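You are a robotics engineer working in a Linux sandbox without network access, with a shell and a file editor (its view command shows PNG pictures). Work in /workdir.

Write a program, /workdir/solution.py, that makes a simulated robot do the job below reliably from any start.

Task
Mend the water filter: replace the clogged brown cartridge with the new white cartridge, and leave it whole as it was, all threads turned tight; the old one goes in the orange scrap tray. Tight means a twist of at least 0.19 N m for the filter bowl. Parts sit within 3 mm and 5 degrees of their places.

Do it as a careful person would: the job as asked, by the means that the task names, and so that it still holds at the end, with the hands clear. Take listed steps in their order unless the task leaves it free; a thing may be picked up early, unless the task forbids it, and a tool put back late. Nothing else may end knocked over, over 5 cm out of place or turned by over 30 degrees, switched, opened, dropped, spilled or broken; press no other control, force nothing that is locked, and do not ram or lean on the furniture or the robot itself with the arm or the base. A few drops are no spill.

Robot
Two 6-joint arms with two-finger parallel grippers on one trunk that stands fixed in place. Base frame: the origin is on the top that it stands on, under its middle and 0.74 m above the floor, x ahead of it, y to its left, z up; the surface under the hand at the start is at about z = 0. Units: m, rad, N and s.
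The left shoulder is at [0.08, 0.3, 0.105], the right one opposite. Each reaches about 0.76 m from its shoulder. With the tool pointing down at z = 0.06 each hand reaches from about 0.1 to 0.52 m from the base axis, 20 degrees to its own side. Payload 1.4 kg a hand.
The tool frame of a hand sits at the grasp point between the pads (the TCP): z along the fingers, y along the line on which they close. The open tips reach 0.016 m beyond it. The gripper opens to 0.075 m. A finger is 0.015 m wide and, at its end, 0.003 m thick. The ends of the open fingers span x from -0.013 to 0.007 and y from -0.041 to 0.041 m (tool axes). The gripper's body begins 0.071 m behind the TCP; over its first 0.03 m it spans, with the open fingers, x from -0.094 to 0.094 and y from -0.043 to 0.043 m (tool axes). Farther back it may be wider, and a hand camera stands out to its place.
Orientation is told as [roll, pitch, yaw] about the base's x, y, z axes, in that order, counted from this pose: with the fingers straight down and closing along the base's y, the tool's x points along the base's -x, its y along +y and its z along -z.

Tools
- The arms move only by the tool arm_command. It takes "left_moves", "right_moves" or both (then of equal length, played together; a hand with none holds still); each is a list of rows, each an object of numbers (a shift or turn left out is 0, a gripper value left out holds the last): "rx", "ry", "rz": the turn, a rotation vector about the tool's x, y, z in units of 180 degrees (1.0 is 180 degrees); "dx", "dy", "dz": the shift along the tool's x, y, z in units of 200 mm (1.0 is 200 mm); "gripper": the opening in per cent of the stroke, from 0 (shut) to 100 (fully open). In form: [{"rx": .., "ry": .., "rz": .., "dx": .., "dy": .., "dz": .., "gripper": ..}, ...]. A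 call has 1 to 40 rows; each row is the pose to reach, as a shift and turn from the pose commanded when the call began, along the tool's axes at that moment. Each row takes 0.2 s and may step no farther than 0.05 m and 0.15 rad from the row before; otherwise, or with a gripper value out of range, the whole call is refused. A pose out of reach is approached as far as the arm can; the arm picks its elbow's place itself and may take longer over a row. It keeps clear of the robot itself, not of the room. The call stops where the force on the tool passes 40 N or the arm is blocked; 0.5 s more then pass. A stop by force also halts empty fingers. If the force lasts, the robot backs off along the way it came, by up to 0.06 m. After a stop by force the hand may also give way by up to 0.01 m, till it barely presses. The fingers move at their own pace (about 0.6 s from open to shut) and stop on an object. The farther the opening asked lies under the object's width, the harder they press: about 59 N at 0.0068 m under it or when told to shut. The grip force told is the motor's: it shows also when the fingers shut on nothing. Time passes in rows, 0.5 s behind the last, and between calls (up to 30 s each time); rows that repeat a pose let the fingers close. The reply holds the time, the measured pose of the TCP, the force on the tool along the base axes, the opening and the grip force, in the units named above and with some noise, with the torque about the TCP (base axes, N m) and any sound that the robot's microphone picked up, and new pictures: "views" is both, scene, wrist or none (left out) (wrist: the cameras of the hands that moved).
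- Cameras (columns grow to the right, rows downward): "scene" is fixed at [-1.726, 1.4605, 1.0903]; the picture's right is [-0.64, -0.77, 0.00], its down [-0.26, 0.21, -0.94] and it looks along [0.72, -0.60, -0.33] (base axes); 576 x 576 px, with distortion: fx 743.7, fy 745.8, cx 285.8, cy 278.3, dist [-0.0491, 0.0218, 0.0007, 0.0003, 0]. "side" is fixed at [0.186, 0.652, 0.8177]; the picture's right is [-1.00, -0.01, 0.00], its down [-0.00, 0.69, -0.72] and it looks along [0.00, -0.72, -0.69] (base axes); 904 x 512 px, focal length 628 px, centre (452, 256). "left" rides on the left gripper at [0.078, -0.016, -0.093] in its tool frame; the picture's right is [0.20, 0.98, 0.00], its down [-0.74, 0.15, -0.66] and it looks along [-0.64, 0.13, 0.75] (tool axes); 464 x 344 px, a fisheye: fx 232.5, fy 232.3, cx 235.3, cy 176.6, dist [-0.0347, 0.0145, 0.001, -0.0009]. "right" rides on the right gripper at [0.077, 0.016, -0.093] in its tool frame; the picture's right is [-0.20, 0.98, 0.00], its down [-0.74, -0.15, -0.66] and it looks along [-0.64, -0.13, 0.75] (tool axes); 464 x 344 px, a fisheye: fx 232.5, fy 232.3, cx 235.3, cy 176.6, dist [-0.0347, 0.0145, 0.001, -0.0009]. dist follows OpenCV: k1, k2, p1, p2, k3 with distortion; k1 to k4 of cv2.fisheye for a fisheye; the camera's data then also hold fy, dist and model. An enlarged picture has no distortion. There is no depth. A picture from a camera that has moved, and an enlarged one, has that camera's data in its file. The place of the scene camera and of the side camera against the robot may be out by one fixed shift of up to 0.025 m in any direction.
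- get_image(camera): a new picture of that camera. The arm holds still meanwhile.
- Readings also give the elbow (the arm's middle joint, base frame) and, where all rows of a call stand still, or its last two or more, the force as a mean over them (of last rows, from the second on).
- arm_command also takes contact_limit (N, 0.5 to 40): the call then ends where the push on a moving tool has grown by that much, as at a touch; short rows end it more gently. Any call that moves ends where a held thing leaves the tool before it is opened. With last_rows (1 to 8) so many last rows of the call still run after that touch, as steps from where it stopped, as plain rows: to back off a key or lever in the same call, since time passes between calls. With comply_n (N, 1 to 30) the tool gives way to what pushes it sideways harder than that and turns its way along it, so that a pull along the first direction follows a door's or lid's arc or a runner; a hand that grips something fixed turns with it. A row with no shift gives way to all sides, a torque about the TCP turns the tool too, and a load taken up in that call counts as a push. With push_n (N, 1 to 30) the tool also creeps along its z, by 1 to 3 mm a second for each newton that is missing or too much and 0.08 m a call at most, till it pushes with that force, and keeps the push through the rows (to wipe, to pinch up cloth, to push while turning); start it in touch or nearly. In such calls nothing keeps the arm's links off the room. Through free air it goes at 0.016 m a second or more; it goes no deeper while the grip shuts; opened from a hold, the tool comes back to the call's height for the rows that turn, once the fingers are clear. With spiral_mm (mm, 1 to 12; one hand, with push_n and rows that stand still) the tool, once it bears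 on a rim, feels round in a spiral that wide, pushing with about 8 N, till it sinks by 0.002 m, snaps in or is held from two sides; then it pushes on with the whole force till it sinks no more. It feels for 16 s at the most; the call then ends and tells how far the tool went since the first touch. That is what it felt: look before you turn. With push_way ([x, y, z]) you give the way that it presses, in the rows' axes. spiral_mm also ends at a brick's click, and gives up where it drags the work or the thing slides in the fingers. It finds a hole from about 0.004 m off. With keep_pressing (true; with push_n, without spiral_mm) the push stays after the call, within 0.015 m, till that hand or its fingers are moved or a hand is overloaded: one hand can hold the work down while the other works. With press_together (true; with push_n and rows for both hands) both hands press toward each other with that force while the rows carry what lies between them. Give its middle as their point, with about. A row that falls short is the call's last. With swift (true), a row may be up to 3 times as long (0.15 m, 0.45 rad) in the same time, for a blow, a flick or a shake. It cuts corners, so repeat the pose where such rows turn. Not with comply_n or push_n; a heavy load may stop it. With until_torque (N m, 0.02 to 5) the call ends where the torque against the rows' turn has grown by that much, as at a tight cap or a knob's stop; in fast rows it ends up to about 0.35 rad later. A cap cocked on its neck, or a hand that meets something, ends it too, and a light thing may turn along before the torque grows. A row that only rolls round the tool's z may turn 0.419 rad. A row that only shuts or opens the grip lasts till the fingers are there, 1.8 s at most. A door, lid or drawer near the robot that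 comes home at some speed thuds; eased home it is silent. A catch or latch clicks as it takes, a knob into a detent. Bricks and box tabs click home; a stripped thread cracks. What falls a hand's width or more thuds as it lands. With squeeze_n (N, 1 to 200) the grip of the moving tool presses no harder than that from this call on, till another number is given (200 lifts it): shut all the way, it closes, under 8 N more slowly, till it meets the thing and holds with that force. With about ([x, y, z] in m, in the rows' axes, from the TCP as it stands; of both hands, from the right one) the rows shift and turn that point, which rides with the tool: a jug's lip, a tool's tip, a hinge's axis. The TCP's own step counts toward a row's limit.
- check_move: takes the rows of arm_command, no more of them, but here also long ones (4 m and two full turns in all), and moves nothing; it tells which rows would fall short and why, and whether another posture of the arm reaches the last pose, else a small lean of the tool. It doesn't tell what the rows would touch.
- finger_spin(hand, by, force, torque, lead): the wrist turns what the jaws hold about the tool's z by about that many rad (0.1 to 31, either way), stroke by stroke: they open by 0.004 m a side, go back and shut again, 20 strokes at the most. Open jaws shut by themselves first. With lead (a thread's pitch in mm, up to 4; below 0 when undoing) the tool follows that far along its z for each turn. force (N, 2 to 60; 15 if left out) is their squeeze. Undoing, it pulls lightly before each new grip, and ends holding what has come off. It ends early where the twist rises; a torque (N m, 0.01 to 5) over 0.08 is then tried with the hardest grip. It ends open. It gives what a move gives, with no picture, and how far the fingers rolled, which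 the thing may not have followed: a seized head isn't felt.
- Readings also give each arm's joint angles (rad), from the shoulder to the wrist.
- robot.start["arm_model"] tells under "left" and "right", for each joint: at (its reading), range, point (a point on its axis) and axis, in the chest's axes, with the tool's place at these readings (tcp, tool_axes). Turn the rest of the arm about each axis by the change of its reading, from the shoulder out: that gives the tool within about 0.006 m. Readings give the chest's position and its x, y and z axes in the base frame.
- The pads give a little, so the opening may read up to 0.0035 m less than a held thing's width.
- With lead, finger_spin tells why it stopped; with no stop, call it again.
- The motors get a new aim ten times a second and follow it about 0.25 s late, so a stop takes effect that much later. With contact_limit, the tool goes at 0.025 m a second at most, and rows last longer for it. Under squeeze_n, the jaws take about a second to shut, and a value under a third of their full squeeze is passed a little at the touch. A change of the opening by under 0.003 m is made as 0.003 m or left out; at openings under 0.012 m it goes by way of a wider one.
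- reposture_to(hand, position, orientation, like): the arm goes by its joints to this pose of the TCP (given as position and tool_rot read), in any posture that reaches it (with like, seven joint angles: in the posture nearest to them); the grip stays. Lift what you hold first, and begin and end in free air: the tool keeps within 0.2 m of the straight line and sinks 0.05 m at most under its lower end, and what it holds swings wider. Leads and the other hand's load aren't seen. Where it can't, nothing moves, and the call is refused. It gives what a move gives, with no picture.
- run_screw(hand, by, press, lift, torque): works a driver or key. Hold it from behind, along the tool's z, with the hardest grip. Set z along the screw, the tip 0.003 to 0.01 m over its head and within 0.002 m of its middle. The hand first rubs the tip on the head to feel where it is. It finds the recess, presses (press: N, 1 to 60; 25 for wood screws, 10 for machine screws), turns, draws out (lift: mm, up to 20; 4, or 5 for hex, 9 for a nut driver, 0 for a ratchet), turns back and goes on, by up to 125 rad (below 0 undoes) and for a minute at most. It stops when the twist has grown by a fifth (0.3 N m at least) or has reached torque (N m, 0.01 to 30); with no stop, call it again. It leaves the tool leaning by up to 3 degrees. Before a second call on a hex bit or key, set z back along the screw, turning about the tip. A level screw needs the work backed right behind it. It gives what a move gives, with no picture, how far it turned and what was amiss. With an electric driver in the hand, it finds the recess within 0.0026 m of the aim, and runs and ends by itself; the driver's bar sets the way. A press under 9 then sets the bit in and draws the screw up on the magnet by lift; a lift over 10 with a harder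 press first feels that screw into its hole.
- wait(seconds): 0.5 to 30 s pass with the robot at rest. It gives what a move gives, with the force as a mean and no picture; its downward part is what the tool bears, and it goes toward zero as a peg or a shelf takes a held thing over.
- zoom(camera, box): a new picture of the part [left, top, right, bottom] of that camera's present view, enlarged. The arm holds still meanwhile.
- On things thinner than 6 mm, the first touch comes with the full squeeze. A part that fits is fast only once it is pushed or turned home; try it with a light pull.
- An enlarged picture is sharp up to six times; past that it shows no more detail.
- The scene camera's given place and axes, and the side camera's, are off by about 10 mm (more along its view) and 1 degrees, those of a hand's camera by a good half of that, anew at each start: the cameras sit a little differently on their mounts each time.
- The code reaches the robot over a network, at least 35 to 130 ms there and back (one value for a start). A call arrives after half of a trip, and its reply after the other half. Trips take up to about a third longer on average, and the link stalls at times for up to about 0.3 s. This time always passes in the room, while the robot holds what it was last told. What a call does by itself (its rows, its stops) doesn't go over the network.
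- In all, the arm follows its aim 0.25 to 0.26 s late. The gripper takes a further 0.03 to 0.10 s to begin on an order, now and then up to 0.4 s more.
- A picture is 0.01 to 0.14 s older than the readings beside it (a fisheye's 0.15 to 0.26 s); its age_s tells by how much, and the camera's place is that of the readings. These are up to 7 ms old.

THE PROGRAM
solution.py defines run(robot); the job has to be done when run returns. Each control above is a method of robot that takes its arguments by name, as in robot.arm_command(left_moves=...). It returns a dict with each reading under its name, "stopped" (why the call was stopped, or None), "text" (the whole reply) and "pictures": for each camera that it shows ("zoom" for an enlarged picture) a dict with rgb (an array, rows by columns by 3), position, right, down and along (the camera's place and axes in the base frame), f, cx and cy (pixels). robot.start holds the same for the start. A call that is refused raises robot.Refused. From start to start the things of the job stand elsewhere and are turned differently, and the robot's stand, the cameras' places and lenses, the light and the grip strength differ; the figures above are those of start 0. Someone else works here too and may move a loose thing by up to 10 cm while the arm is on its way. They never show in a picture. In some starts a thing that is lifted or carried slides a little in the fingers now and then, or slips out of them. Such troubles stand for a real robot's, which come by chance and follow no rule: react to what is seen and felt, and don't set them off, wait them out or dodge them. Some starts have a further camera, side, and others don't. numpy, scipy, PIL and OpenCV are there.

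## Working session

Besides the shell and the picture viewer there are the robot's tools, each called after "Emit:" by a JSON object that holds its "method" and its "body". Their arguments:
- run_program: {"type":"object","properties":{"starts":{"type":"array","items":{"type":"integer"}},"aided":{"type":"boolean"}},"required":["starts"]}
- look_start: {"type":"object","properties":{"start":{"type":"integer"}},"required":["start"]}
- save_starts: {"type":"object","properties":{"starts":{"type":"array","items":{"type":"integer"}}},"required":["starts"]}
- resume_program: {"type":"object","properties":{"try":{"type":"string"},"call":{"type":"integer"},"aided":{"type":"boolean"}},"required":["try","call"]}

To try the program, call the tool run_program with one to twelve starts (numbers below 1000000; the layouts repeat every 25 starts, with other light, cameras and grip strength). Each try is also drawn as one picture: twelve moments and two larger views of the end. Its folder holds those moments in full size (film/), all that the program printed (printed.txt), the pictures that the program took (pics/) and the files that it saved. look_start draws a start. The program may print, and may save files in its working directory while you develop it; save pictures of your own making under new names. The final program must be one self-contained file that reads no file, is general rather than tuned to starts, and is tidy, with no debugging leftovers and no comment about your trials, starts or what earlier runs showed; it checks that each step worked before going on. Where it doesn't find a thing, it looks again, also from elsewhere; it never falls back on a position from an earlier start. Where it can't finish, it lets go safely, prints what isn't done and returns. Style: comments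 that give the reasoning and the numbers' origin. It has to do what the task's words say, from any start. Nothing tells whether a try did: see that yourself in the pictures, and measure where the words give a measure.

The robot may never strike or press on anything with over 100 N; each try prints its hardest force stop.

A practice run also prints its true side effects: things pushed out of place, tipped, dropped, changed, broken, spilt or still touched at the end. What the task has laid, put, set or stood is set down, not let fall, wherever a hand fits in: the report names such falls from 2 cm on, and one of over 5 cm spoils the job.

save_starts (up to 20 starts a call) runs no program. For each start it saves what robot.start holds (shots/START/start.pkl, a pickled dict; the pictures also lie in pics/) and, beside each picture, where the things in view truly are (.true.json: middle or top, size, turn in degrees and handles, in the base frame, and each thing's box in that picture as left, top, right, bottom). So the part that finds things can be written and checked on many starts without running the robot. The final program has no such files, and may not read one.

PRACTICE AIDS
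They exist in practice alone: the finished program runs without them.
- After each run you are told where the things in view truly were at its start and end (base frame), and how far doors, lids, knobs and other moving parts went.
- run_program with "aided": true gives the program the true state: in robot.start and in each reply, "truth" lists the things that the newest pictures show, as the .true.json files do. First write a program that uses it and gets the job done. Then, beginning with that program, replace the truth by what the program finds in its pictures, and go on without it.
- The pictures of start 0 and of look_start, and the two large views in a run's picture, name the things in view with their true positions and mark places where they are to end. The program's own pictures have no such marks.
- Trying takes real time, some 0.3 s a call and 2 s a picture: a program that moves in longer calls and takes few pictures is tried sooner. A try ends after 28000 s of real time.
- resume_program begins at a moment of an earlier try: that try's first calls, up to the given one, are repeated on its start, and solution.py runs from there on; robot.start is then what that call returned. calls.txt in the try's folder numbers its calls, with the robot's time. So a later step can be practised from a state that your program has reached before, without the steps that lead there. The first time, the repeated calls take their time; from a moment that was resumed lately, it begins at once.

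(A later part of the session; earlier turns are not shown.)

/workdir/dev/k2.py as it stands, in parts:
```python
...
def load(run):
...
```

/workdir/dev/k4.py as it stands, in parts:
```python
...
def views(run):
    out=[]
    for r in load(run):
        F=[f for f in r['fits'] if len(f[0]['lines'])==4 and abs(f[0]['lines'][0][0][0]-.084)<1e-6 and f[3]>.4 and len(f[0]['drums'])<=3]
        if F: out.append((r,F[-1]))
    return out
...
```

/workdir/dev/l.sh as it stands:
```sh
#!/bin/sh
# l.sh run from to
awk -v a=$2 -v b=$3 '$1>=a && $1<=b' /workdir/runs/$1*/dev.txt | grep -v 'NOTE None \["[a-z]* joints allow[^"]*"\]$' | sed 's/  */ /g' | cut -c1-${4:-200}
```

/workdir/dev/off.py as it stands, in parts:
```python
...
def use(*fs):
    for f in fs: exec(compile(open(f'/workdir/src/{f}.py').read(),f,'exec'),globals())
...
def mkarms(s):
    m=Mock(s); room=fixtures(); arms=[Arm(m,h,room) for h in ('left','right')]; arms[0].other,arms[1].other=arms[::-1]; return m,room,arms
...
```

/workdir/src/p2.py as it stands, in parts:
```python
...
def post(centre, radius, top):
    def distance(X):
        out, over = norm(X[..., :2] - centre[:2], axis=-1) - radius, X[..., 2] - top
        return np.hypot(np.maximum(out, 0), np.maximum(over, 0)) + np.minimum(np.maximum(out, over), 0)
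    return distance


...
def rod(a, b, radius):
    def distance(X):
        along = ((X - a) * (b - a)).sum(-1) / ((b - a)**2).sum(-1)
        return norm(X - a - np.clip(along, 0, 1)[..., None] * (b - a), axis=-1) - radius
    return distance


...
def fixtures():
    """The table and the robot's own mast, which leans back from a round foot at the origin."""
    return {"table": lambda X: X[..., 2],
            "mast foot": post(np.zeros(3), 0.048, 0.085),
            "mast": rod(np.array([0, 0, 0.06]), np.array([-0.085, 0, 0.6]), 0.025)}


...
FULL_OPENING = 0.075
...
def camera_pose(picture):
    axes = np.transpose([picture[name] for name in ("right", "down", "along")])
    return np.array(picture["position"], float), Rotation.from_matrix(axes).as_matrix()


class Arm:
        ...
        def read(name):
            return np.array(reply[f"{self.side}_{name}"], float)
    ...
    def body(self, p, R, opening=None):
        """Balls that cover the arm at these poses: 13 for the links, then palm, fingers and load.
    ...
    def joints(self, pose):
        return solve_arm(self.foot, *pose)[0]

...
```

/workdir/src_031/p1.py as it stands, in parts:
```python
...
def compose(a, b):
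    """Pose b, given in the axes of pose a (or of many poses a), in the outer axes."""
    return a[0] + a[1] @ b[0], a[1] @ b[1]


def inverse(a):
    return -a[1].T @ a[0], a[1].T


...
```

```bash
cd /workdir && sh dev/l.sh 032_start67 334 404 260 | grep -v "head pan" | head -90
```

```text
 334 451.5 . l n1 g100 200 p [461.3 306.5 26.3] aim-p [-1.0 0.1 -0.8] [-0.1 0.2 -0.1] F [-0.8 -0.1 0.1] T [-30.0 20.0 -20.0] gap 74.7 Y33/73
 335 454.6 . l n12 p [410.3 332.4 115.5] aim-p [-2.4 -1.4 3.0] [-0.2 0.0 -0.9] F [-0.3 -0.2 -2.1] T [40.0 -30.0 60.0] gap 74.7 Y33/73
 336 454.6 LOOK l tray(287 -374 14 t0) whit(18 -152 16 t0) resi(465 304 16 t0) mesh(465 304 34 t0) carb(465 304 51 t0) brow(166 -70 58 t0) top (465 304 69 t0) bowl(291 271 73 t0 y33) mesh(166 -70 76 t0)
 336 454.6 fit 0.79 L0.63 at [470.5 306.3 3.1] moved [4.6 2.2 3.1] lean [-1.6 -1.3] <- find
 336 454.6 > recover
 336 454.6 STEP ['bas+bro+low', 'whi', 'bow', 'res+upp+car+str'] [None, None]
 336 454.6 > take white cartridge whi right h0.012/t10 0.2814
 338 458.2 . l n13 p [323.0 450.5 327.9] aim-p [-3.2 -0.5 2.1] [-0.2 0.1 0.8] F [ 1. -0.4 -2.1] T [50.0 -30.0 -50.0] gap 74.7 Y33/73
 339 459.0 . r n1 g100 200 p [320.6 -449.7 331.4] aim-p [-0.8 -0.3 -1.4] [-0.2 0.2 0.2] F [ 0.6 0.6 -0.1] T [-10.0 -10.0 10.0] gap 75.1 Y33/73
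 341 466.0 . r n29 p [5.7 -148.8 74.8] aim-p [1.3 -2.0 -0.7] [-0.1 -0.4 -0.7] F [0. 1.3 2. ] T [20.0 60.0 40.0] gap 75.1 Y33/73
 342 466.0 LOOK r tray(287 -374 14 t0) whit(18 -152 16 t0) resi(465 304 16 t0) mesh(465 304 34 t0) carb(465 304 51 t0) brow(166 -70 58 t0) top (465 304 69 t0) bowl(291 271 73 t0 y33) mesh(166 -70 76 t0)
 342 466.0 fit 0.94 L0.30 at [10.0 -144.6 1.3] moved [-6.2 3.6 1.3] lean [1.3 -0.5] <- find
 342 466.0 > close_in right white cartridge 0.0528
 343 467.7 . r n5 p [6.9 -145.3 43.2] aim-p [-0.6 -0.3 -1.1] [0.1 0.2 0.4] F [-0.7 1.1 2.1] T [-40.0 -40.0 -30.0] gap 75.1 Y33/73
 344 467.7 LOOK r tray(287 -374 14 t0) whit(18 -152 16 t0) resi(465 304 16 t0) mesh(465 304 34 t0) carb(465 304 51 t0) brow(166 -70 58 t0) top (465 304 69 t0) bowl(291 271 73 t0 y33) mesh(166 -70 76 t0)
 344 467.7 fit 0.95 L0.30 at [10.1 -144.1 2.2] moved [0.1 0.5 0.9] lean [1.5 -0.7] <- follow
 345 469.1 NOTE None ["right hand out of reach, approached as far as the arm can: row 3 (row 3: the arm would meet the robot's body; short by 0.009 m and 0.0 rad)"]
 345 469.1 . r n4 p [7.5 -141.0 32.6] aim-p [0.0 0.0 0.0] [0.0 0.0 0.0] F [-1. 1.2 3.5] T [-150.0 -110.0 20.0] gap 74.7 Y33/73
 345 469.1 ! TROUBLE the right hand was stopped: out of reach
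 345 469.1 ! TROUBLE the right hand was stopped: out of reach
 345 469.1 > recover
 345 469.1 > withdraw right
 346 469.9 . r n1 p [7.5 -141.0 32.5] aim-p [0.0 0.0 0.1] [0.0 0.0 0.0] F [-1.2 0.4 3.2] T [-130.0 -140.0 -30.0] gap 74.7 Y33/73
 347 470.7 . r n1 g100 200 p [7.5 -141.0 32.5] aim-p [0.0 0.0 0.1] [0.0 0.0 0.0] F [-1.3 1.5 2.7] T [-160.0 -80.0 -60.0] gap 74.7 Y33/73
 348 472.5 . r n6 p [2.6 -153.2 73.6] aim-p [-1.4 4.4 1.9] [0.7 0.4 -1.2] F [ 1.4 -1.4 -0.9] T [20.0 0.0 50.0] gap 75.1 Y33/73
 348 472.5 STEP ['bas+bro+low', 'whi', 'bow', 'res+upp+car+str'] [None, None]
 348 472.5 > take white cartridge whi right h0.012/t0 3.5921
 349 473.4 . r n1 g100 200 p [2.6 -153.6 73.7] aim-p [-1.4 4.8 1.8] [0.9 0.4 -1.2] F [ 1.7 -1.2 -1.1] T [20.0 -20.0 -10.0] gap 75.1 Y33/73
 351 483.4 . r n39 p [10.6 -149.8 72.5] aim-p [1.5 3.3 1.5] [0.7 -0.4 -0.0] F [-2.7 1. 0.9] T [10.0 60.0 -20.0] gap 75.1 Y33/73
 352 483.4 LOOK r tray(287 -374 14 t0) whit(18 -152 16 t0) resi(465 304 16 t0) mesh(465 304 34 t0) carb(465 304 51 t0) brow(166 -70 58 t0) top (465 304 69 t0) bowl(291 271 73 t0 y33) mesh(166 -70 76 t0)
 352 483.4 fit 0.88 L0.30 at [2.7 -141.8 1.7] moved [-10.7 4.1 1.7] lean [1.6 -2.0] <- find
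 352 483.4 > close_in right white cartridge 0.0520
 353 484.8 . r n3 p [5.5 -146.7 75.6] aim-p [-2.6 4.7 1.8] [1.5 0.3 -0.5] F [-0.8 1.6 0.9] T [-20.0 10.0 50.0] gap 75.1 Y33/73
 354 484.8 LOOK r tray(287 -374 14 t0) whit(18 -152 16 t0) resi(465 304 16 t0) mesh(465 304 34 t0) carb(465 304 51 t0) brow(166 -70 58 t0) top (465 304 69 t0) bowl(291 271 73 t0 y33) mesh(166 -70 76 t0)
 354 484.8 fit 0.84 L0.30 at [0.6 -140.8 1.7] moved [-2.1 1.0 0.0] lean [1.7 -1.9] <- follow
 355 485.9 . r n2 p [2.9 -143.6 74.5] aim-p [-3.6 3.1 1.6] [0.8 0.9 -0.1] F [ 1.3 -1.9 -0.9] T [-20.0 -70.0 -10.0] gap 75.1 Y33/73
 356 485.9 LOOK r tray(287 -374 14 t0) whit(18 -152 16 t0) resi(465 304 16 t0) mesh(465 304 34 t0) carb(465 304 51 t0) brow(166 -70 58 t0) top (465 304 69 t0) bowl(291 271 73 t0 y33) mesh(166 -70 76 t0)
 356 485.9 fit 0.88 L0.30 at [0.1 -141.5 1.3] moved [-0.5 -0.7 -0.4] lean [1.9 -1.8] <- follow
 357 487.7 . r n5 p [1.7 -144.2 43.6] aim-p [-3.4 2.0 -1.5] [0.3 0.7 0.1] F [0.8 0.1 1.1] T [-20.0 -70.0 0.0] gap 75.1 Y33/73
 358 487.7 LOOK r tray(287 -374 14 t0) whit(18 -152 16 t0) resi(465 304 16 t0) mesh(465 304 34 t0) carb(465 304 51 t0) brow(166 -70 58 t0) top (465 304 69 t0) bowl(291 271 73 t0 y33) mesh(166 -70 76 t0)
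 358 487.7 fit 0.79 L0.30 at [0.2 -142.0 1.3] moved [0.2 -0.4 -0.0] lean [2.3 -1.8] <- follow
 359 489.3 . r n4 p [-0.7 -137.7 24.5] aim-p [-1.5 -4.1 -2.6] [-0.9 -0.1 0.3] F [-1.9 0.3 4.4] T [-260.0 -170.0 -40.0] gap 74.7 Y33/73
 360 489.3 LOOK r tray(287 -374 14 t0) whit(18 -152 16 t0) resi(465 304 16 t0) mesh(465 304 34 t0) carb(465 304 51 t0) brow(166 -70 58 t0) top (465 304 69 t0) bowl(291 271 73 t0 y33) mesh(166 -70 76 t0)
 360 489.3 fit 0.87 L0.27 at [2.2 -143.4 2.0] moved [1.9 -1.5 0.7] lean [2.3 -1.9] <- follow
 361 490.2 NOTE None ["right hand out of reach, approached as far as the arm can: row 1 (row 1: the arm would meet the robot's body; short by 0.004 m and 0.017 rad)"]
 361 490.2 . r n2 p [-0.3 -138.1 24.4] aim-p [0.0 0.0 0.0] [0.0 0.0 0.0] F [-3.4 3.1 5.1] T [-300.0 -220.0 -50.0] gap 74.7 Y33/73
 361 490.2 ! TROUBLE the right hand was stopped: out of reach
 361 490.2 ! TROUBLE the right hand was stopped: out of reach
 361 490.2 > recover
 361 490.2 > withdraw right
 362 491.0 . r n1 p [-0.3 -138.1 24.4] aim-p [0.0 0.0 0.0] [0.0 0.0 0.0] F [-1.7 2.7 4.6] T [-300.0 -220.0 -70.0] gap 74.7 Y33/73
 363 491.9 . r n1 g100 200 p [-0.3 -138.1 24.4] aim-p [0.0 0.0 0.0] [0.0 0.0 0.0] F [-2.2 2.4 5. ] T [-340.0 -260.0 -50.0] gap 74.7 Y33/73
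 364 493.9 . r n7 p [2.9 -149.6 72.0] aim-p [-3.0 4.5 2.8] [1.6 0.5 -0.3] F [ 0.3 0.6 -0.5] T [100.0 0.0 30.0] gap 75.1 Y33/73
 364 493.9 STEP ['bas+bro+low', 'whi', 'bow', 'res+upp+car+str'] [None, None]
 364 493.9 > take white cartridge whi right h0.012/t25 0.4901
 365 494.8 . r n1 g100 200 p [3.2 -150.0 72.1] aim-p [-3.3 4.9 2.7] [1.8 0.5 -0.2] F [-0.1 0.1 -1.7] T [80.0 40.0 50.0] gap 75.1 Y33/73
 367 503.5 . r n33 p [-16.3 -166.6 71.1] aim-p [-0.4 6.4 2.6] [2.2 -0.1 -0.6] F [-0.3 0.2 1.7] T [-10.0 40.0 60.0] gap 75.1 Y33/73
 368 503.5 LOOK r tray(287 -374 14 t0) whit(18 -152 16 t0) resi(465 304 16 t0) mesh(465 304 34 t0) carb(465 304 51 t0) brow(166 -70 58 t0) top (465 304 69 t0) bowl(291 271 73 t0 y33) mesh(166 -70 76 t0)
 368 503.5 fit 0.91 L0.29 at [9.7 -145.8 1.6] moved [2.4 1.6 1.6] lean [0.8 0.0] <- find
 368 503.5 > close_in right white cartridge 0.0574
 369 504.7 . r n2 p [-9.5 -161.2 75.0] aim-p [-3.9 6.7 2.0] [1.9 0.6 0.6] F [-2.6 0.1 -1.3] T [-40.0 40.0 -40.0] gap 75.1 Y33/73
 370 504.7 LOOK r tray(287 -374 14 t0) whit(18 -152 16 t0) resi(465 304 16 t0) mesh(465 304 34 t0) carb(465 304 51 t0) brow(166 -70 58 t0) top (465 304 69 t0) bowl(291 271 73 t0 y33) mesh(166 -70 76 t0)
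 370 504.7 fit 0.91 L0.29 at [9.2 -145.2 1.5] moved [-0.5 0.6 -0.2] lean [1.1 -0.0] <- follow
 371 505.8 . r n2 p [-11.8 -157.7 76.0] aim-p [-3.4 2.4 0.4] [0.8 0.4 0.7] F [-2.2 0.2 0. ] T [10.0 -40.0 -10.0] gap 75.1 Y33/73
 372 505.8 LOOK r tray(287 -374 14 t0) whit(18 -152 16 t0) resi(465 304 16 t0) mesh(465 304 34 t0) carb(465 304 51 t0) brow(166 -70 58 t0) top (465 304 69 t0) bowl(291 271 73 t0 y33) mesh(166 -70 76 t0)
 372 505.8 fit 0.91 L0.29 at [8.9 -144.8 1.5] moved [-0.3 0.4 0.1] lean [1.2 -0.0] <- follow
 373 507.6 . r n5 p [0.2 -150.6 40.5] aim-p [-0.9 2.3 0.2] [0.5 0.3 0.4] F [0.5 0. 1.9] T [0.0 20.0 -20.0] gap 75.1 Y33/73
 374 507.6 LOOK r tray(287 -374 14 t0) whit(18 -152 16 t0) resi(465 304 16 t0) mesh(465 304 34 t0) carb(465 304 51 t0) brow(166 -70 58 t0) top (465 304 69 t0) bowl(291 271 73 t0 y33) mesh(166 -70 76 t0)
 374 507.6 fit 0.76 L0.28 at [9.3 -143.5 2.4] moved [0.4 1.3 0.8] lean [1.1 -0.2] <- follow
 375 509.1 . r n4 p [5.9 -142.2 23.8] aim-p [2.4 -0.8 -0.7] [-0.5 -1.0 0.6] F [-1.8 1.8 2.3] T [-160.0 -20.0 -70.0] gap 74.7 Y33/73
 376 509.1 LOOK r tray(287 -374 14 t0) whit(18 -152 16 t0) resi(465 304 16 t0) mesh(465 304 34 t0) carb(465 304 51 t0) brow(166 -70 58 t0) top (465 304 69 t0) bowl(291 271 73 t0 y33) mesh(166 -70 76 t0)
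 376 509.1 fit 0.82 L0.24 at [10.7 -145.0 2.7] moved [1.4 -1.5 0.3] lean [1.0 -0.1] <- follow
 377 510.0 NOTE None ["right hand out of reach, approached as far as the arm can: row 1 (row 1: the arm would meet the robot's body; short by 0.006 m and 0.017 rad)"]
 377 510.0 . r n2 p [6.0 -142.1 23.5] aim-p [0.0 0.0 0.0] [0.0 0.0 0.0] F [-2.1 0.2 1.7] T [-120.0 -80.0 -60.0] gap 74.7 Y33/73
 377 510.0 ! TROUBLE the right hand was stopped: out of reach
 377 510.0 ! TROUBLE the right hand was stopped: out of reach
 377 510.0 > recover
 377 510.0 > withdraw right
 378 510.8 . r n1 p [6.0 -142.1 23.5] aim-p [0.0 0.0 0.0] [0.0 0.0 0.0] F [-1.9 0.6 0.7] T [-90.0 -30.0 -40.0] gap 74.7 Y33/73
 379 511.6 . r n1 g100 200 p [6.0 -142.1 23.4] aim-p [0.0 0.0 0.1] [0.0 0.0 0.0] F [-1.7 0.7 1.9] T [-80.0 -10.0 -20.0] gap 74.7 Y33/73
 380 513.7 . r n7 p [-11.3 -159.3 74.5] aim-p [-2.8 1.9 1.2] [1.0 1.1 -1.2] F [ 1.7 -0.8 -2.4] T [40.0 10.0 50.0] gap 75.1 Y33/73
 380 513.7 STEP ['bas+bro+low', 'whi', 'bow', 'res+upp+car+str'] [None, None]
 380 513.7 > take white cartridge whi right h0.012/t25 3.1325
 381 514.5 . r n1 g100 200 p [-11.1 -159.5 74.5] aim-p [-3.0 2.1 1.2] [1.0 1.2 -1.2] F [ 3. -1.3 -1.3] T [30.0 -10.0 40.0] gap 75.1 Y33/73
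 383 521.3 . r n27 p [42.3 -148.2 74.3] aim-p [-3.8 2.2 -0.6] [1.0 1.7 -0.1] F [1. 0.6 2.3] T [-10.0 0.0 -20.0] gap 75.1 Y33/73
 384 521.3 LOOK r tray(287 -374 14 t0) whit(18 -152 16 t0) resi(465 304 16 t0) mesh(465 304 34 t0) carb(465 304 51 t0) brow(166 -70 58 t0) top (465 304 69 t0) bowl(291 271 73 t0 y33) mesh(166 -70 76 t0)
 384 521.3 fit 0.90 L0.29 at [2.8 -139.5 2.1] moved [-8.6 6.2 2.1] lean [1.8 -3.0] <- find
 384 521.3 > close_in right white cartridge 0.0574
 385 522.6 . r n3 p [41.1 -148.0 74.8] aim-p [-10.2 7.1 0.1] [2.3 2.9 0.4] F [3.2 0.8 7.9] T [-340.0 -100.0 100.0] gap 75.1 Y33/73
 386 522.6 LOOK r tray(287 -374 14 t0) whit(18 -152 16 t0) resi(465 304 16 t0) mesh(465 304 34 t0) carb(465 304 51 t0) brow(166 -70 58 t0) top (465 304 69 t0) bowl(291 271 73 t0 y33) mesh(166 -70 76 t0)
```

```bash
cd /workdir && sh dev/l.sh 032_start78 385 400 420 | grep -v "head pan" | head -40
```

```text
 385 472.6 . r n1 p [458.0 -7.0 20.3] aim-p [0.8 -0.0 0.6] [0.6 -0.3 0.1] F [0.1 0.8 1.6] T [-90.0 10.0 0.0] gap 53.8 Y-122/73
 386 473.4 . r n1 p [459.3 -6.1 19.9] aim-p [-0.5 -0.9 -1.5] [0.3 0.1 0.1] F [-0.7 0.4 3.8] T [-110.0 40.0 -30.0] gap 53.8 Y-122/73
 387 474.1 . r n1 p [461.6 -4.7 19.5] aim-p [-2.8 -2.3 -3.6] [-0.1 0.6 0.1] F [-1.4 0. 3.8] T [-110.0 10.0 -70.0] gap 53.8 Y-122/73
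 387 474.1 < lower 0.0394
 387 474.1 > withdraw right
 388 474.9 . r n1 p [461.9 -3.3 19.9] aim-p [-0.3 -1.4 -0.4] [-0.0 0.2 0.0] F [-4.5 -3.4 0.9] T [-50.0 -20.0 10.0] gap 53.8 Y-122/73
 389 475.9 . r n1 g100 200 p [462.0 -3.4 19.2] aim-p [-0.4 -1.3 0.3] [0.0 0.1 0.0] F [-2.5 -1.8 -0.1] T [-40.0 10.0 0.0] gap 74.6 Y-122/73
 390 478.7 . r n11 p [415.7 -39.1 85.7] aim-p [-3.4 -5.1 -0.9] [-0.7 0.8 0.5] F [-0.7 0.1 -2. ] T [30.0 -40.0 -60.0] gap 74.6 Y-122/73
 391 478.7 LOOK r tray(219 -97 14 t0) whit(21 90 16 t0) resi(462 4 16 t0) mesh(462 3 34 t0) carb(462 4 51 t0) brow(166 229 58 t0) top (462 5 69 t0) bowl(377 -192 73 t0 y-122) mesh(166 229 76 t0)
 391 478.7 fit 0.81 L0.58 at [462.4 -2.0 -8.0] moved [-4.1 -1.8 -8.0] lean [0.8 1.7] <- find
 391 478.7 > recover
 391 478.7 STEP ['bas+bro+low', 'whi', 'bow', 'res+upp+car+str'] [None, None]
 391 478.7 > take white cartridge whi left h0.012/t36 -1.6187
 393 484.7 . r n25 p [323.5 -449.2 326.9] aim-p [-3.7 -0.8 3.1] [-0.5 1.0 0.0] F [ 0.9 -0.1 -0.8] T [10.0 -60.0 -30.0] gap 74.6 Y-122/73
 394 485.5 . l n1 g100 200 p [319.7 449.7 329.5] aim-p [0.1 0.3 0.5] [0.2 0.2 0.1] F [-0.3 0.6 -1.1] T [40.0 -10.0 40.0] gap 74.9 Y-122/73
 395 485.5 CHECK left hand would fall short: row 30 (row 30: the arm would meet the robot's body; short by 0.005 m and 0.017 rad; no clear posture reaches the last pose from here; it does with the tool turned by [0.262, -0.017, 0.0] rad about the base axes)
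 397 495.2 NOTE None ["left hand out of reach, approached as far as the arm can: row 29 (row 29: the arm would meet the robot's body; short by 0.004 m and 0.017 rad)"]
 397 495.2 . l n30 p [6.2 112.8 78.1] aim-p [0.0 0.0 0.0] [0.0 0.0 0.0] F [-4.3 -1.2 9. ] T [1260.0 -370.0 890.0] gap 74.9 Y-122/73
 397 495.2 ! TROUBLE the left arm was stopped on its way: out of reach
 397 495.2 > recover
 397 495.2 STEP ['bas+bro+low', 'whi', 'bow', 'res+upp+car+str'] [None, None]
 397 495.2 > take white cartridge whi left h0.012/t36 -1.6187
 398 496.1 . l n1 g100 200 p [5.9 112.8 77.8] aim-p [0.3 0.0 0.3] [0.0 -0.0 0.1] F [-4.1 -1.4 8.8] T [1230.0 -310.0 920.0] gap 74.9 Y-122/73
 399 496.1 CHECK left hand would fall short: row 1, 2 (row 1: the arm would meet the robot's body; short by 0.009 m and 0.122 rad; no clear posture reaches the last pose from here; it does with the tool turned by [0.262, -0.035, 0.017] rad about the base axes)
 400 496.1 CHECK left hand would fall short: row 1, 2 (row 1: the arm would meet the robot's body; short by 0.009 m and 0.122 rad; no clear posture reaches the last pose from here; it does with the tool turned by [0.262, -0.035, 0.017] rad about the base axes)
```

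```bash
cd /workdir && ls runs/032_start78 runs/032_start78/film | head -50; cat dev/w1.py | head -30; cat dev/off.py | head -60
```

```text
runs/032_start78:
calls.txt
dev.txt
film
film.png
pics
printed.txt
solution.py
state_273.pkl
state_308.pkl
state_334.pkl
state_366.pkl
state_391.pkl
state_397.pkl
state_401.pkl
state_405.pkl
state_41.pkl
views.pkl

runs/032_start78/film:
00_0s.png
01_29s.png
02_61s.png
03_102s.png
04_128s.png
05_152s.png
06_189s.png
07_222s.png
08_278s.png
09_345s.png
10_406s.png
11_508s.png
exec(open('/workdir/dev/off.py').read()); use('p1','p2','p3','p4','p5')
class A: pass
def load(run,nmax=41):
    out=[]
    for r in pickle.load(open(f'/workdir/runs/{run}/views.pkl','rb')):
        if r['n']>nmax: break
        a=A(); a.given_camera=r['given']; a.camera=r['camera']; a.gap=r['gap']; a.side=r['side']; out.append(View(a,r['pic']))
    for side in('left','right'):
        vs=[v for v in out if v.arm.side==side]; learn_table(vs[0].arm,vs)
        for v in vs: v.arm.table_tint=vs[0].arm.table_tint
    return out
if __name__=='__main__':
  ims=[]
  for run in sorted(glob.glob('/workdir/runs/029*')+glob.glob('/workdir/runs/026*')):
    run=run.split('/')[-1]; n=int(run.split('start')[1]); views=load(run); T=truth(n)
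    wood = [scan(view, [("wood", np.zeros((1, 3)), 1)], np.zeros(1))[0] for view in views]
    weights = [view.shows(GRID.reshape(-1, 3)).reshape(GRID.shape[:2]) / norm(GRID - view.eye, axis=-1)**4 for view in views]
    m=np.sum(np.multiply(wood, weights), 0) / (np.sum(weights, 0) + 1e-6)
    im=cv2.applyColorMap(((m+1)*127).astype(np.uint8),cv2.COLORMAP_VIRIDIS)[...,::-1].copy()
    nn=heading(T['filter'][1]+np.pi/2); d=(GRID-T['filter'][0])@nn; im[abs(d-.5)<.004]=(255,0,0)
    P=bare_table(views); print(run,np.sort((P-T['filter'][0])@nn)[[-1,-3,-8]]+.06)
    ims.append(up(im[::-1,::-1],1.5))
  sheet(ims,3)
import sys,json,glob,pickle,time
def use(*fs):
    for f in fs: exec(compile(open(f'/workdir/src/{f}.py').read(),f,'exec'),globals())
def truth(s):
    T={}
    for f in glob.glob(f'/workdir/shots/{s%25}/pics/*.true.json'):
        for t in json.load(open(f))['things']:
            if 'centre' in t: T[t['name']]=(np.array(t['centre'][:2]+[0.]),np.radians(t['yaw']))
    return dict(filter=T['filter bowl'],white=T['white cartridge'],tray=T['orange scrap tray'],leaflet=T['filter leaflet'])
class Fake:
    def __init__(s,n): s.start=pickle.load(open(f'/workdir/shots/{n}/start.pkl','rb'))
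from PIL import Image
def up(rgb,k): return np.ascontiguousarray(cv2.resize(rgb,None,fx=k,fy=k,interpolation=cv2.INTER_CUBIC if k>1 else cv2.INTER_AREA))
def sheet(ims,cols,f='/workdir/pics/m.png'):
    h=max(i.shape[0] for i in ims); w=max(i.shape[1] for i in ims); W=np.zeros((h*((len(ims)+cols-1)//cols),w*cols,3),np.uint8)
    for n,i in enumerate(ims): W[n//cols*h:n//cols*h+i.shape[0],n%cols*w:n%cols*w+i.shape[1]]=i
    Image.fromarray(W).save(f)
import numpy as np
np.set_printoptions(precision=4,suppress=True,linewidth=200)
class Mock(Fake):
    """perfect kinematics, blank pictures"""
    class Refused(Exception): pass
    def __init__(s,n):
        super().__init__(n); s.t=0; s.calls=0; s.fr=1; s.Q={}; s.R={}
        s.P={k:(np.array(s.start[k+'_position'],float),Rotation.from_euler('xyz',s.start[k+'_tool_rot']).as_matrix()@DOWN) for k in('left','right')}; s.G={k:.075 for k in s.P}
    def reply(s):
        r=dict(stopped=None,text='',t=s.t,pictures={})
        for k,(p,R) in {**s.P,**s.R}.items(): r.update({k+'_position':p,k+'_tool_rot':Rotation.from_matrix(R@DOWN).as_euler('xyz'),k+'_ft_force':[0,0,0],k+'_torque':[0,0,0],k+'_finger_gap':s.G[k]})
        return r
    def arm_command(s,**kw):
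        s.calls+=1; n=0
        for k in s.P:
            rows=kw.get(k+'_moves')
            if not rows: continue
            assert len(rows)<=40; a=last=s.P[k]; n=len(rows)
            for r in rows:
                P=compose(a,(np.array([r.get(x,0) for x in('dx','dy','dz')])*.2,rot(np.array([r.get(x,0) for x in('rx','ry','rz')])*np.pi)))
                assert norm(P[0]-last[0])<=.05 and norm(rotvec(P[1]@last[1].T))<=.15,('step',norm(P[0]-last[0]),norm(rotvec(P[1]@last[1].T))); last=P
                if 'gripper' in r: s.G[k]=r['gripper']*.00075
                if s.fr:
                    foot=np.array(s.start['arm_model'][k]['point'][0])*[1,1,0]; qa=solve_arm(foot,*P)[0]; f=s.fr*np.array([.2,.24,.2,.75,.68,.75])*DEG
                    s.Q[k]=np.clip(s.Q.get(k,qa),qa-f,qa+f); s.R[k]=tool_at(foot,s.Q[k])
            s.P[k]=last
        s.t+=.2*n+.7
        return s.reply()
    def check_move(s,**kw): return dict(text='every row is in reach')
    def get_image(s,camera): return dict(pictures={camera:s.start['pictures'][camera]},text='')
    def wait(s,seconds): return s.reply()
def mkarms(s):
    m=Mock(s); room=fixtures(); arms=[Arm(m,h,room) for h in ('left','right')]; arms[0].other,arms[1].other=arms[::-1]; return m,room,arms
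def dots(im,uv,k=1,col=(255,255,0),r=12):
    for u in uv: cv2.circle(im,tuple(np.round(((u+0.5)*k-0.5)*16).astype(int)),r,col,-1,cv2.LINE_AA,4)
    return im
def overlay(v,shape,pose,im=None,k=1,col=(255,255,0),step=.003):
    im=up(v.rgb,k) if im is None else im
    return dots(im,v.outline(shape,pose,np.zeros(3),step)[0],k,col)
def maskim(v):
    g=np.stack(np.meshgrid(np.linspace(-1.1,1.1,400),np.linspace(-.8,.8,300)),-1).reshape(-1,2); t=norm(g,axis=1)[:,None]
    X=v.eye+np.c_[g/t*np.sin(t),np.cos(t)]@v.axes.T; sh=v.shows(X); im=v.rgb.copy(); uv=np.rint(v.project(X[~sh])).astype(int)
    ok=(uv>=0).all(1)&(uv<[464,344]).all(1); uv=uv[ok][::3]; im[uv[:,1],uv[:,0]]=(0,255,255); return im
```

View /workdir/runs/032_start78/film.png

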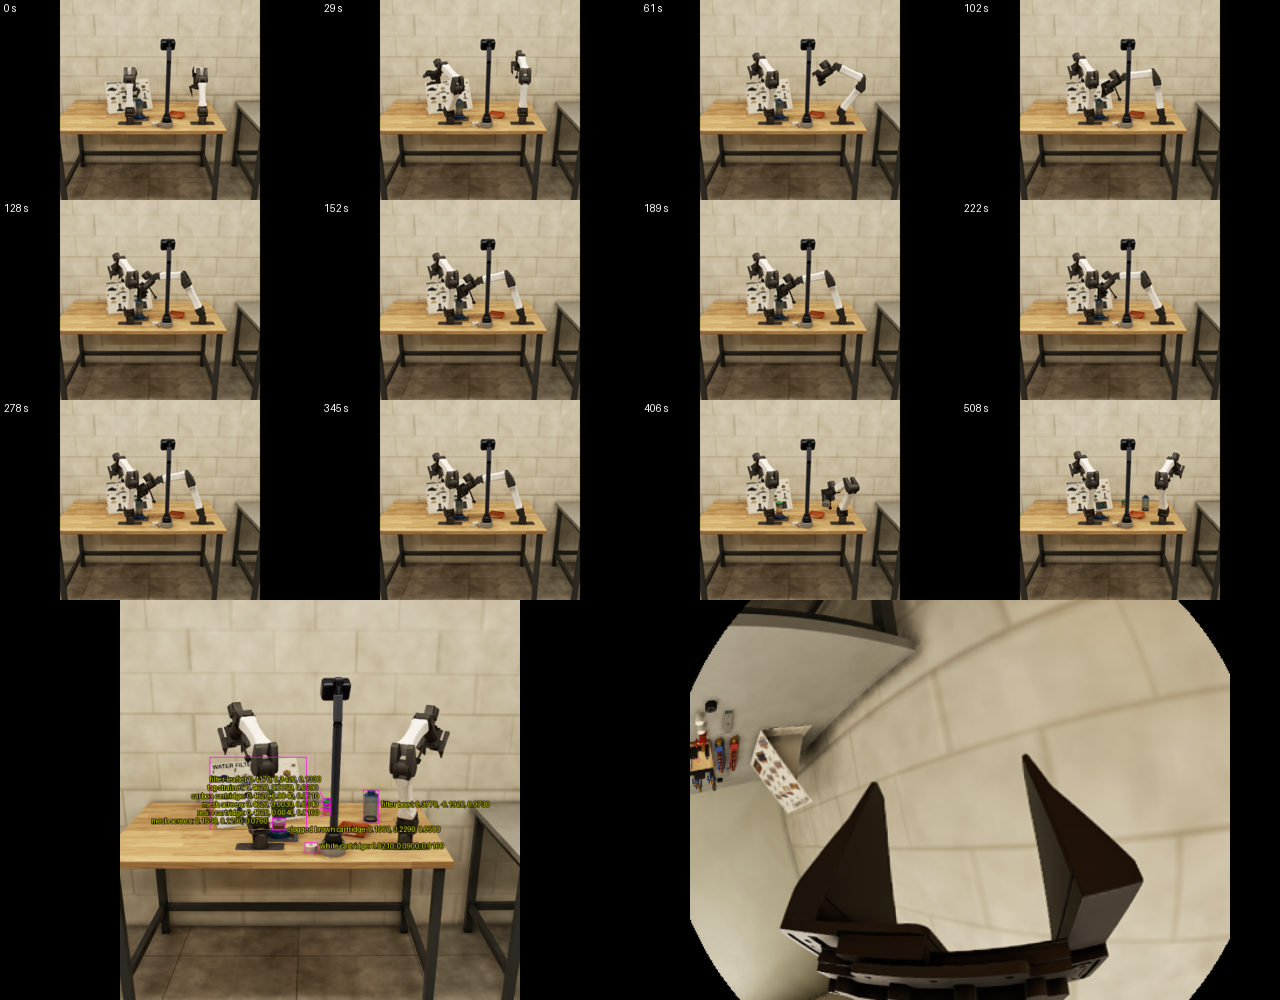

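```bash
cd /workdir && cat > dev/c1.py <<'EOF'
exec(open('/workdir/dev/off.py').read()); use('p1','p2','p3','p4','p5','p6')
m,room,arms=mkarms(0); A={a.side:a for a in arms}
def report(a,pose,tag):
    c,r,room_=a.body(*pose,FULL_OPENING); q=a.joints(pose)
    obs={**fixtures(),'ownfoot':post(a.foot,.05,.14),'upper':rod(c[:1],c[5:6],.036)}
    out=[]
    for k,d in obs.items():
        if k=='table': continue
        lo=13 if k in('ownfoot','upper') else 1
        x=d(c[lo:])-r[lo:]; i=x.argmin(); out.append('%s %.3f #%d %s'%(k,x[i],i+lo,np.round(c[i+lo],3)))
    print(tag,np.round(pose[0],3),'q',np.round(q,2),'\n    ',' | '.join(out))
if __name__=='__main__':
  for run,ns,side in (('032_start67',(344,358,360,374,376,384,386,388,390,392,394,396,398),'right'),):
    for r in pickle.load(open(f'/workdir/runs/{run}/views.pkl','rb')):
        if r['n'] in ns: report(A[side],compose(camera_pose(r['pic']),inverse(r['given'])),r['n'])
  st=pickle.load(open('/workdir/runs/032_start78/state_397.pkl','rb')); report(A['left'],st['arms'][0][2]['pose'],'78')
EOF
python3 dev/c1.py; sh dev/l.sh 032_start67 384 404 200 | grep -v "LOOK\|fit\|head pan"
```

```text
344 [ 0.007 -0.145  0.043] q [ 1.79 -0.41  2.45  1.07 -0.15  1.51] 
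     mast foot 0.028 #30 [ 0.026 -0.088  0.096] | mast 0.030 #12 [ 0.012 -0.083  0.216] | ownfoot 0.044 #38 [ 0.015 -0.198  0.097] | upper 0.039 #38 [ 0.015 -0.198  0.097]
358 [ 0.    -0.145  0.043] q [ 2.19 -0.42  2.47  1.04  0.01 -1.4 ] 
     mast foot 0.039 #38 [-0.023 -0.1    0.101] | mast 0.059 #38 [-0.023 -0.1    0.101] | ownfoot 0.043 #31 [ 0.023 -0.195  0.096] | upper 0.039 #31 [ 0.023 -0.195  0.096]
360 [-0.002 -0.139  0.025] q [ 2.18 -0.39  2.54  0.92  0.01 -1.41] 
     mast foot 0.032 #38 [-0.024 -0.095  0.083] | mast 0.054 #38 [-0.024 -0.095  0.083] | ownfoot 0.049 #31 [ 0.022 -0.19   0.076] | upper 0.048 #31 [ 0.022 -0.19   0.076]
374 [-0.001 -0.15   0.041] q [ 2.13 -0.39  2.46  1.1  -0.42  1.64] 
     mast foot 0.035 #30 [-0.006 -0.097  0.1  ] | mast 0.051 #32 [ 0.009 -0.089  0.13 ] | ownfoot 0.040 #38 [ 0.006 -0.206  0.092] | upper 0.035 #38 [ 0.006 -0.206  0.092]
376 [ 0.005 -0.142  0.024] q [ 2.07 -0.39  2.53  0.98 -0.42  1.58] 
     mast foot 0.025 #30 [ 0.    -0.09   0.084] | mast 0.046 #32 [ 0.016 -0.083  0.114] | ownfoot 0.044 #38 [ 0.012 -0.199  0.073] | upper 0.043 #38 [ 0.012 -0.199  0.073]
384 [ 0.041 -0.149  0.074] q [ 1.53 -0.45  2.36  1.27  0.4  -1.61] 
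     mast foot 0.052 #35 [ 0.03  -0.105  0.104] | mast 0.059 #39 [ 0.003 -0.097  0.162] | ownfoot 0.031 #31 [ 0.06  -0.201  0.126] | upper 0.028 #31 [ 0.06  -0.201  0.126]
386 [ 0.04  -0.149  0.075] q [ 1.51 -0.5   2.38  1.25  0.43 -1.63] 
     mast foot 0.054 #34 [ 0.038 -0.108  0.086] | mast 0.063 #39 [ 0.004 -0.102  0.165] | ownfoot 0.029 #31 [ 0.06  -0.203  0.124] | upper 0.026 #31 [ 0.06  -0.203  0.124]
388 [ 0.039 -0.148  0.074] q [ 1.52 -0.48  2.38  1.25  0.43 -1.63] 
     mast foot 0.053 #35 [ 0.029 -0.105  0.105] | mast 0.062 #39 [ 0.003 -0.1    0.164] | ownfoot 0.030 #31 [ 0.06  -0.202  0.124] | upper 0.026 #31 [ 0.06  -0.202  0.124]
390 [ 0.036 -0.147  0.075] q [ 1.51 -0.49  2.38  1.24  0.45 -1.62] 
     mast foot 0.051 #34 [ 0.035 -0.106  0.086] | mast 0.061 #39 [ 0.002 -0.1    0.166] | ownfoot 0.031 #31 [ 0.057 -0.201  0.124] | upper 0.027 #31 [ 0.057 -0.201  0.124]
392 [ 0.015 -0.124  0.082] q [ 1.52 -0.49  2.38  1.15  0.58 -1.61] 
     mast foot 0.028 #34 [ 0.015 -0.085  0.097] | mast 0.043 #37 [ 0.005 -0.083  0.149] | ownfoot 0.050 #31 [ 0.042 -0.183  0.122] | upper 0.046 #31 [ 0.042 -0.183  0.122]
394 [ 0.026 -0.134  0.076] q [ 1.52 -0.48  2.38  1.19  0.5  -1.61] 
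     mast foot 0.037 #34 [ 0.025 -0.093  0.089] | mast 0.050 #37 [ 0.012 -0.089  0.14 ] | ownfoot 0.042 #31 [ 0.05  -0.19   0.121] | upper 0.038 #31 [ 0.05  -0.19   0.121]
396 [ 0.033 -0.144  0.072] q [ 1.5  -0.51  2.4   1.21  0.48 -1.63] 
     mast foot 0.048 #34 [ 0.031 -0.103  0.085] | mast 0.060 #37 [ 0.017 -0.098  0.135] | ownfoot 0.032 #31 [ 0.055 -0.2    0.119] | upper 0.027 #31 [ 0.055 -0.2    0.119]
398 [ 0.014 -0.135  0.043] q [ 1.63 -0.49  2.52  1.    0.47 -1.5 ] 
     mast foot 0.031 #38 [ 0.038 -0.087  0.097] | mast 0.049 #37 [-0.001 -0.091  0.107] | ownfoot 0.042 #31 [ 0.037 -0.192  0.088] | upper 0.038 #31 [ 0.037 -0.192  0.088]
78 [0.006 0.113 0.078] q [-1.88 -0.77  2.56  0.73  0.12 -0.33] 
     mast foot 0.057 #33 [-0.034  0.107  0.073] | mast 0.054 #39 [-0.034  0.093  0.177] | ownfoot 0.025 #25 [-0.01   0.238  0.112] | upper 0.023 #25 [-0.01   0.238  0.112]
 384 521.3 > close_in right white cartridge 0.0574
 385 522.6 . r n3 p [41.1 -148.0 74.8] aim-p [-10.2 7.1 0.1] [2.3 2.9 0.4] F [3.2 0.8 7.9] T [-340.0 -100.0 100.0] gap 75.1 Y33/73
 387 523.8 . r n2 p [39.9 -147.6 73.7] aim-p [-9.8 7.9 1.3] [2.2 2.9 -0.7] F [ 8.8 -1.8 12.6] T [-560.0 -140.0 360.0] gap 75.1 Y33/73
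 389 525.1 . r n3 p [38.1 -146.9 74.1] aim-p [-7.9 7.3 1.7] [2.1 2.2 -0.5] F [ 7.6 -0.5 14.9] T [-670.0 -220.0 400.0] gap 75.1 Y33/73
 391 526.3 . r n2 p [17.1 -124.6 81.0] aim-p [11.6 -13.0 -3.4] [-2.9 -4.8 -0.3] F [2.1 1.6 1.1] T [-50.0 -40.0 0.0] gap 75.1 Y33/73
 393 527.8 . r n4 p [27.4 -133.2 75.8] aim-p [4.0 -5.8 0.4] [-1.1 -1.9 0.5] F [-0.2 0.8 1.1] T [10.0 90.0 -40.0] gap 75.1 Y33/73
 395 529.2 . r n3 p [34.1 -143.6 71.8] aim-p [0.8 -2.9 1.5] [-0.2 -0.9 0.6] F [-1. 2.8 1.9] T [-20.0 -20.0 -40.0] gap 75.1 Y33/73
 397 530.9 . r n5 p [16.0 -134.8 42.8] aim-p [1.5 -4.6 -2.2] [-1.1 -1.2 -0.6] F [1. 1.7 4.2] T [-240.0 0.0 80.0] gap 74.7 Y33/73
 399 532.0 NOTE None ["right hand out of reach, approached as far as the arm can: row 2 (row 2: the arm would meet the robot's body; short by 0.003 m and 0.017 rad)"]
 399 532.0 . r n2 p [16.1 -135.3 42.5] aim-p [0.0 0.0 0.0] [0.0 0.0 0.0] F [-0.1 4.3 3.4] T [-180.0 -70.0 0.0] gap 74.7 Y33/73
 399 532.0 ! TROUBLE the right hand was stopped: out of reach
 399 532.0 ! TROUBLE the right hand was stopped: out of reach
 399 532.0 > recover
 399 532.0 > withdraw right
 400 532.9 . r n1 p [16.0 -135.3 42.7] aim-p [0.1 0.0 -0.2] [-0.1 -0.0 -0.0] F [0.7 4. 3.6] T [-200.0 -50.0 60.0] gap 74.7 Y33/73
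 401 533.7 . r n1 g100 200 p [16.0 -135.3 42.6] aim-p [0.1 0.0 -0.1] [-0.1 -0.0 -0.0] F [0. 4. 4.6] T [-220.0 -40.0 20.0] gap 74.7 Y33/73
 402 534.9 NOTE None ["right hand out of reach, approached as far as the arm can: row 3 (row 3: the arm would meet the robot's body; short by 0.01 m and 0.0 rad)"]
 402 534.9 . r n5 p [26.9 -141.1 57.5] aim-p [0.0 0.0 0.0] [0.0 0.0 0.0] F [-1.1 1.4 -2.7] T [20.0 -10.0 -110.0] gap 74.7 Y33/73
 402 534.9 > recover
 404 542.5 . r n33 p [317.3 -448.0 344.0] aim-p [2.5 -2.0 -14.0] [2.1 1.3 -1.1] F [-0.8 1.5 -2.8] T [-20.0 0.0 30.0] gap 75.1 Y33/73
 404 542.5 > recover
 404 542.5 > recover
 404 542.5 > recover
 404 542.5 > recover
 404 542.5 END real 657 cpu 33
```

```bash
cd /workdir && cat dev/v.py | head -30; K=1.0 python3 dev/v.py 032_start67 344 360 376 384 388 392; python3 - <<'EOF'
exec(open('/workdir/dev/c1.py').read().split("if __name__")[0])
for r in pickle.load(open(f'/workdir/runs/032_start67/views.pkl','rb')):
    if r['n'] in (360,388):
        pose=compose(camera_pose(r['pic']),inverse(r['given'])); c,rad,_=A['right'].body(*pose,FULL_OPENING); print(r['n'],pose[1].T); print(np.round(np.c_[c,rad],3)[[0,5,10,11,12,13,14,15,19,20,21,22,25,26,31,32,33,38,39]])
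print(pickle.load(open('/workdir/runs/032_start67/state_41.pkl','rb'))['start']['text'][:1500])
EOF
```

```text
# v.py run n1 n2 ... : overlays of the fits in these pictures
exec(open('/workdir/dev/off.py').read()); use('p1','p2','p3','p4','p5')
def load(run):
    return pickle.load(open(glob.glob(f'/workdir/runs/{run}*/views.pkl')[0],'rb'))
class FA: pass
def mkview(r):
    a=FA(); a.gap=r['gap']; a.camera=r['camera']; a.given_camera=r['given']; a.table_tint=r['tint']; return View(a,r['pic'])
if __name__=='__main__':
    R={r['n']:r for r in load(sys.argv[1])}; ims=[]; k=float(__import__('os').environ.get('K',1.4))
    for n in sys.argv[2:]:
        n,_,w=n.partition(':'); r=R[min(R,key=lambda m:abs(m-int(n)))]; v=mkview(r); im=up(v.rgb,k); F=r['fits']
        if w: F=[F[int(i)] for i in w.split(',') if i!='x']
        for i,f in enumerate(F):
            v.screens=[(Shape(**s),p) for s,p in f[5]]; dots(im,v.outline(Shape(**f[0]),f[2],np.zeros(3),.003)[0],k,[(255,255,0),(255,0,255),(0,255,255),(255,0,0)][i%4],10)
        cv2.putText(im,'%d %s'%(r['n'],' '.join('%.2f'%f[3] for f in F)),(5,20),0,.6,(0,255,0),2); ims.append(im)
    sheet(ims,3 if len(ims)>4 else 2)
360 [[ 0.8994  0.4364 -0.0243]
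 [ 0.4341 -0.8984 -0.0669]
 [-0.0511  0.0496 -0.9975]]
[[ 0.049 -0.284  0.105  0.05 ]
 [ 0.106 -0.366  0.349  0.045]
 [-0.03  -0.17   0.266  0.04 ]
 [-0.033 -0.166  0.192  0.036]
 [-0.068 -0.117  0.196  0.036]
 [-0.082 -0.148  0.117  0.018]
 [-0.068 -0.177  0.115  0.018]
 [-0.054 -0.206  0.113  0.018]
 [-0.021 -0.119  0.116  0.018]
 [-0.007 -0.148  0.114  0.018]
 [ 0.007 -0.176  0.111  0.018]
 [-0.035 -0.164  0.15   0.036]
 [ 0.084 -0.122  0.12   0.019]
 [ 0.015 -0.173  0.012  0.007]
 [ 0.022 -0.19   0.076  0.018]
 [-0.04  -0.217  0.089  0.015]
 [-0.019 -0.102  0.017  0.007]
 [-0.024 -0.095  0.083  0.018]
 [-0.083 -0.128  0.095  0.015]]
388 [[ 0.9094  0.005  -0.4158]
 [-0.0031 -0.9998 -0.0188]
 [-0.4158  0.0184 -0.9093]]
[[ 0.061 -0.28   0.105  0.05 ]
 [ 0.054 -0.402  0.339  0.045]
 [ 0.068 -0.151  0.318  0.04 ]
 [ 0.068 -0.152  0.244  0.036]
 [ 0.072 -0.092  0.243  0.036]
 [ 0.005 -0.118  0.188  0.018]
 [ 0.005 -0.15   0.187  0.018]
 [ 0.005 -0.182  0.186  0.018]
 [ 0.067 -0.118  0.159  0.018]
 [ 0.067 -0.15   0.159  0.018]
 [ 0.067 -0.182  0.158  0.018]
 [ 0.051 -0.151  0.206  0.036]
 [ 0.155 -0.166  0.129  0.019]
 [ 0.035 -0.188  0.063  0.007]
 [ 0.06  -0.202  0.124  0.018]
 [ 0.002 -0.199  0.162  0.015]
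 [ 0.036 -0.109  0.065  0.007]
 [ 0.06  -0.097  0.125  0.018]
 [ 0.003 -0.1    0.164  0.015]]
t: 0.0
left_position: [0.3997, 0.2963, 0.1297]
left_tool_rot: [-0.009, -0.007, 0.009]
left_ft_force: [0.9, -0.3, 0.0]
left_torque: [0.0, 0.0, -0.03]
left_finger_gap: 0.0751
left_gripper_force: 0.1
left_joint angles: [0.005, 0.435, 0.0, 1.276, 1.426, 1.562, 0.014]
left_elbow: [0.1909, 0.2989, 0.345]
right_position: [0.3085, -0.2966, 0.1304]
right_tool_rot: [0.007, -0.007, -0.009]
right_ft_force: [1.4, -0.8, 0.3]
right_torque: [0.02, -0.02, 0.01]
right_finger_gap: 0.0751
right_gripper_force: 0.1
right_joint angles: [0.005, 0.072, 0.0, 1.73, 1.333, 1.564, 0.014]
right_elbow: [0.099, -0.3001, 0.3679]
chest position: [-0.0002, 0.0001, 0.1053]
chest axes: [[1.0, 0.0, 0.0], [0.0, 1.0, 0.0], [0.0, 0.0, 1.0]]
```

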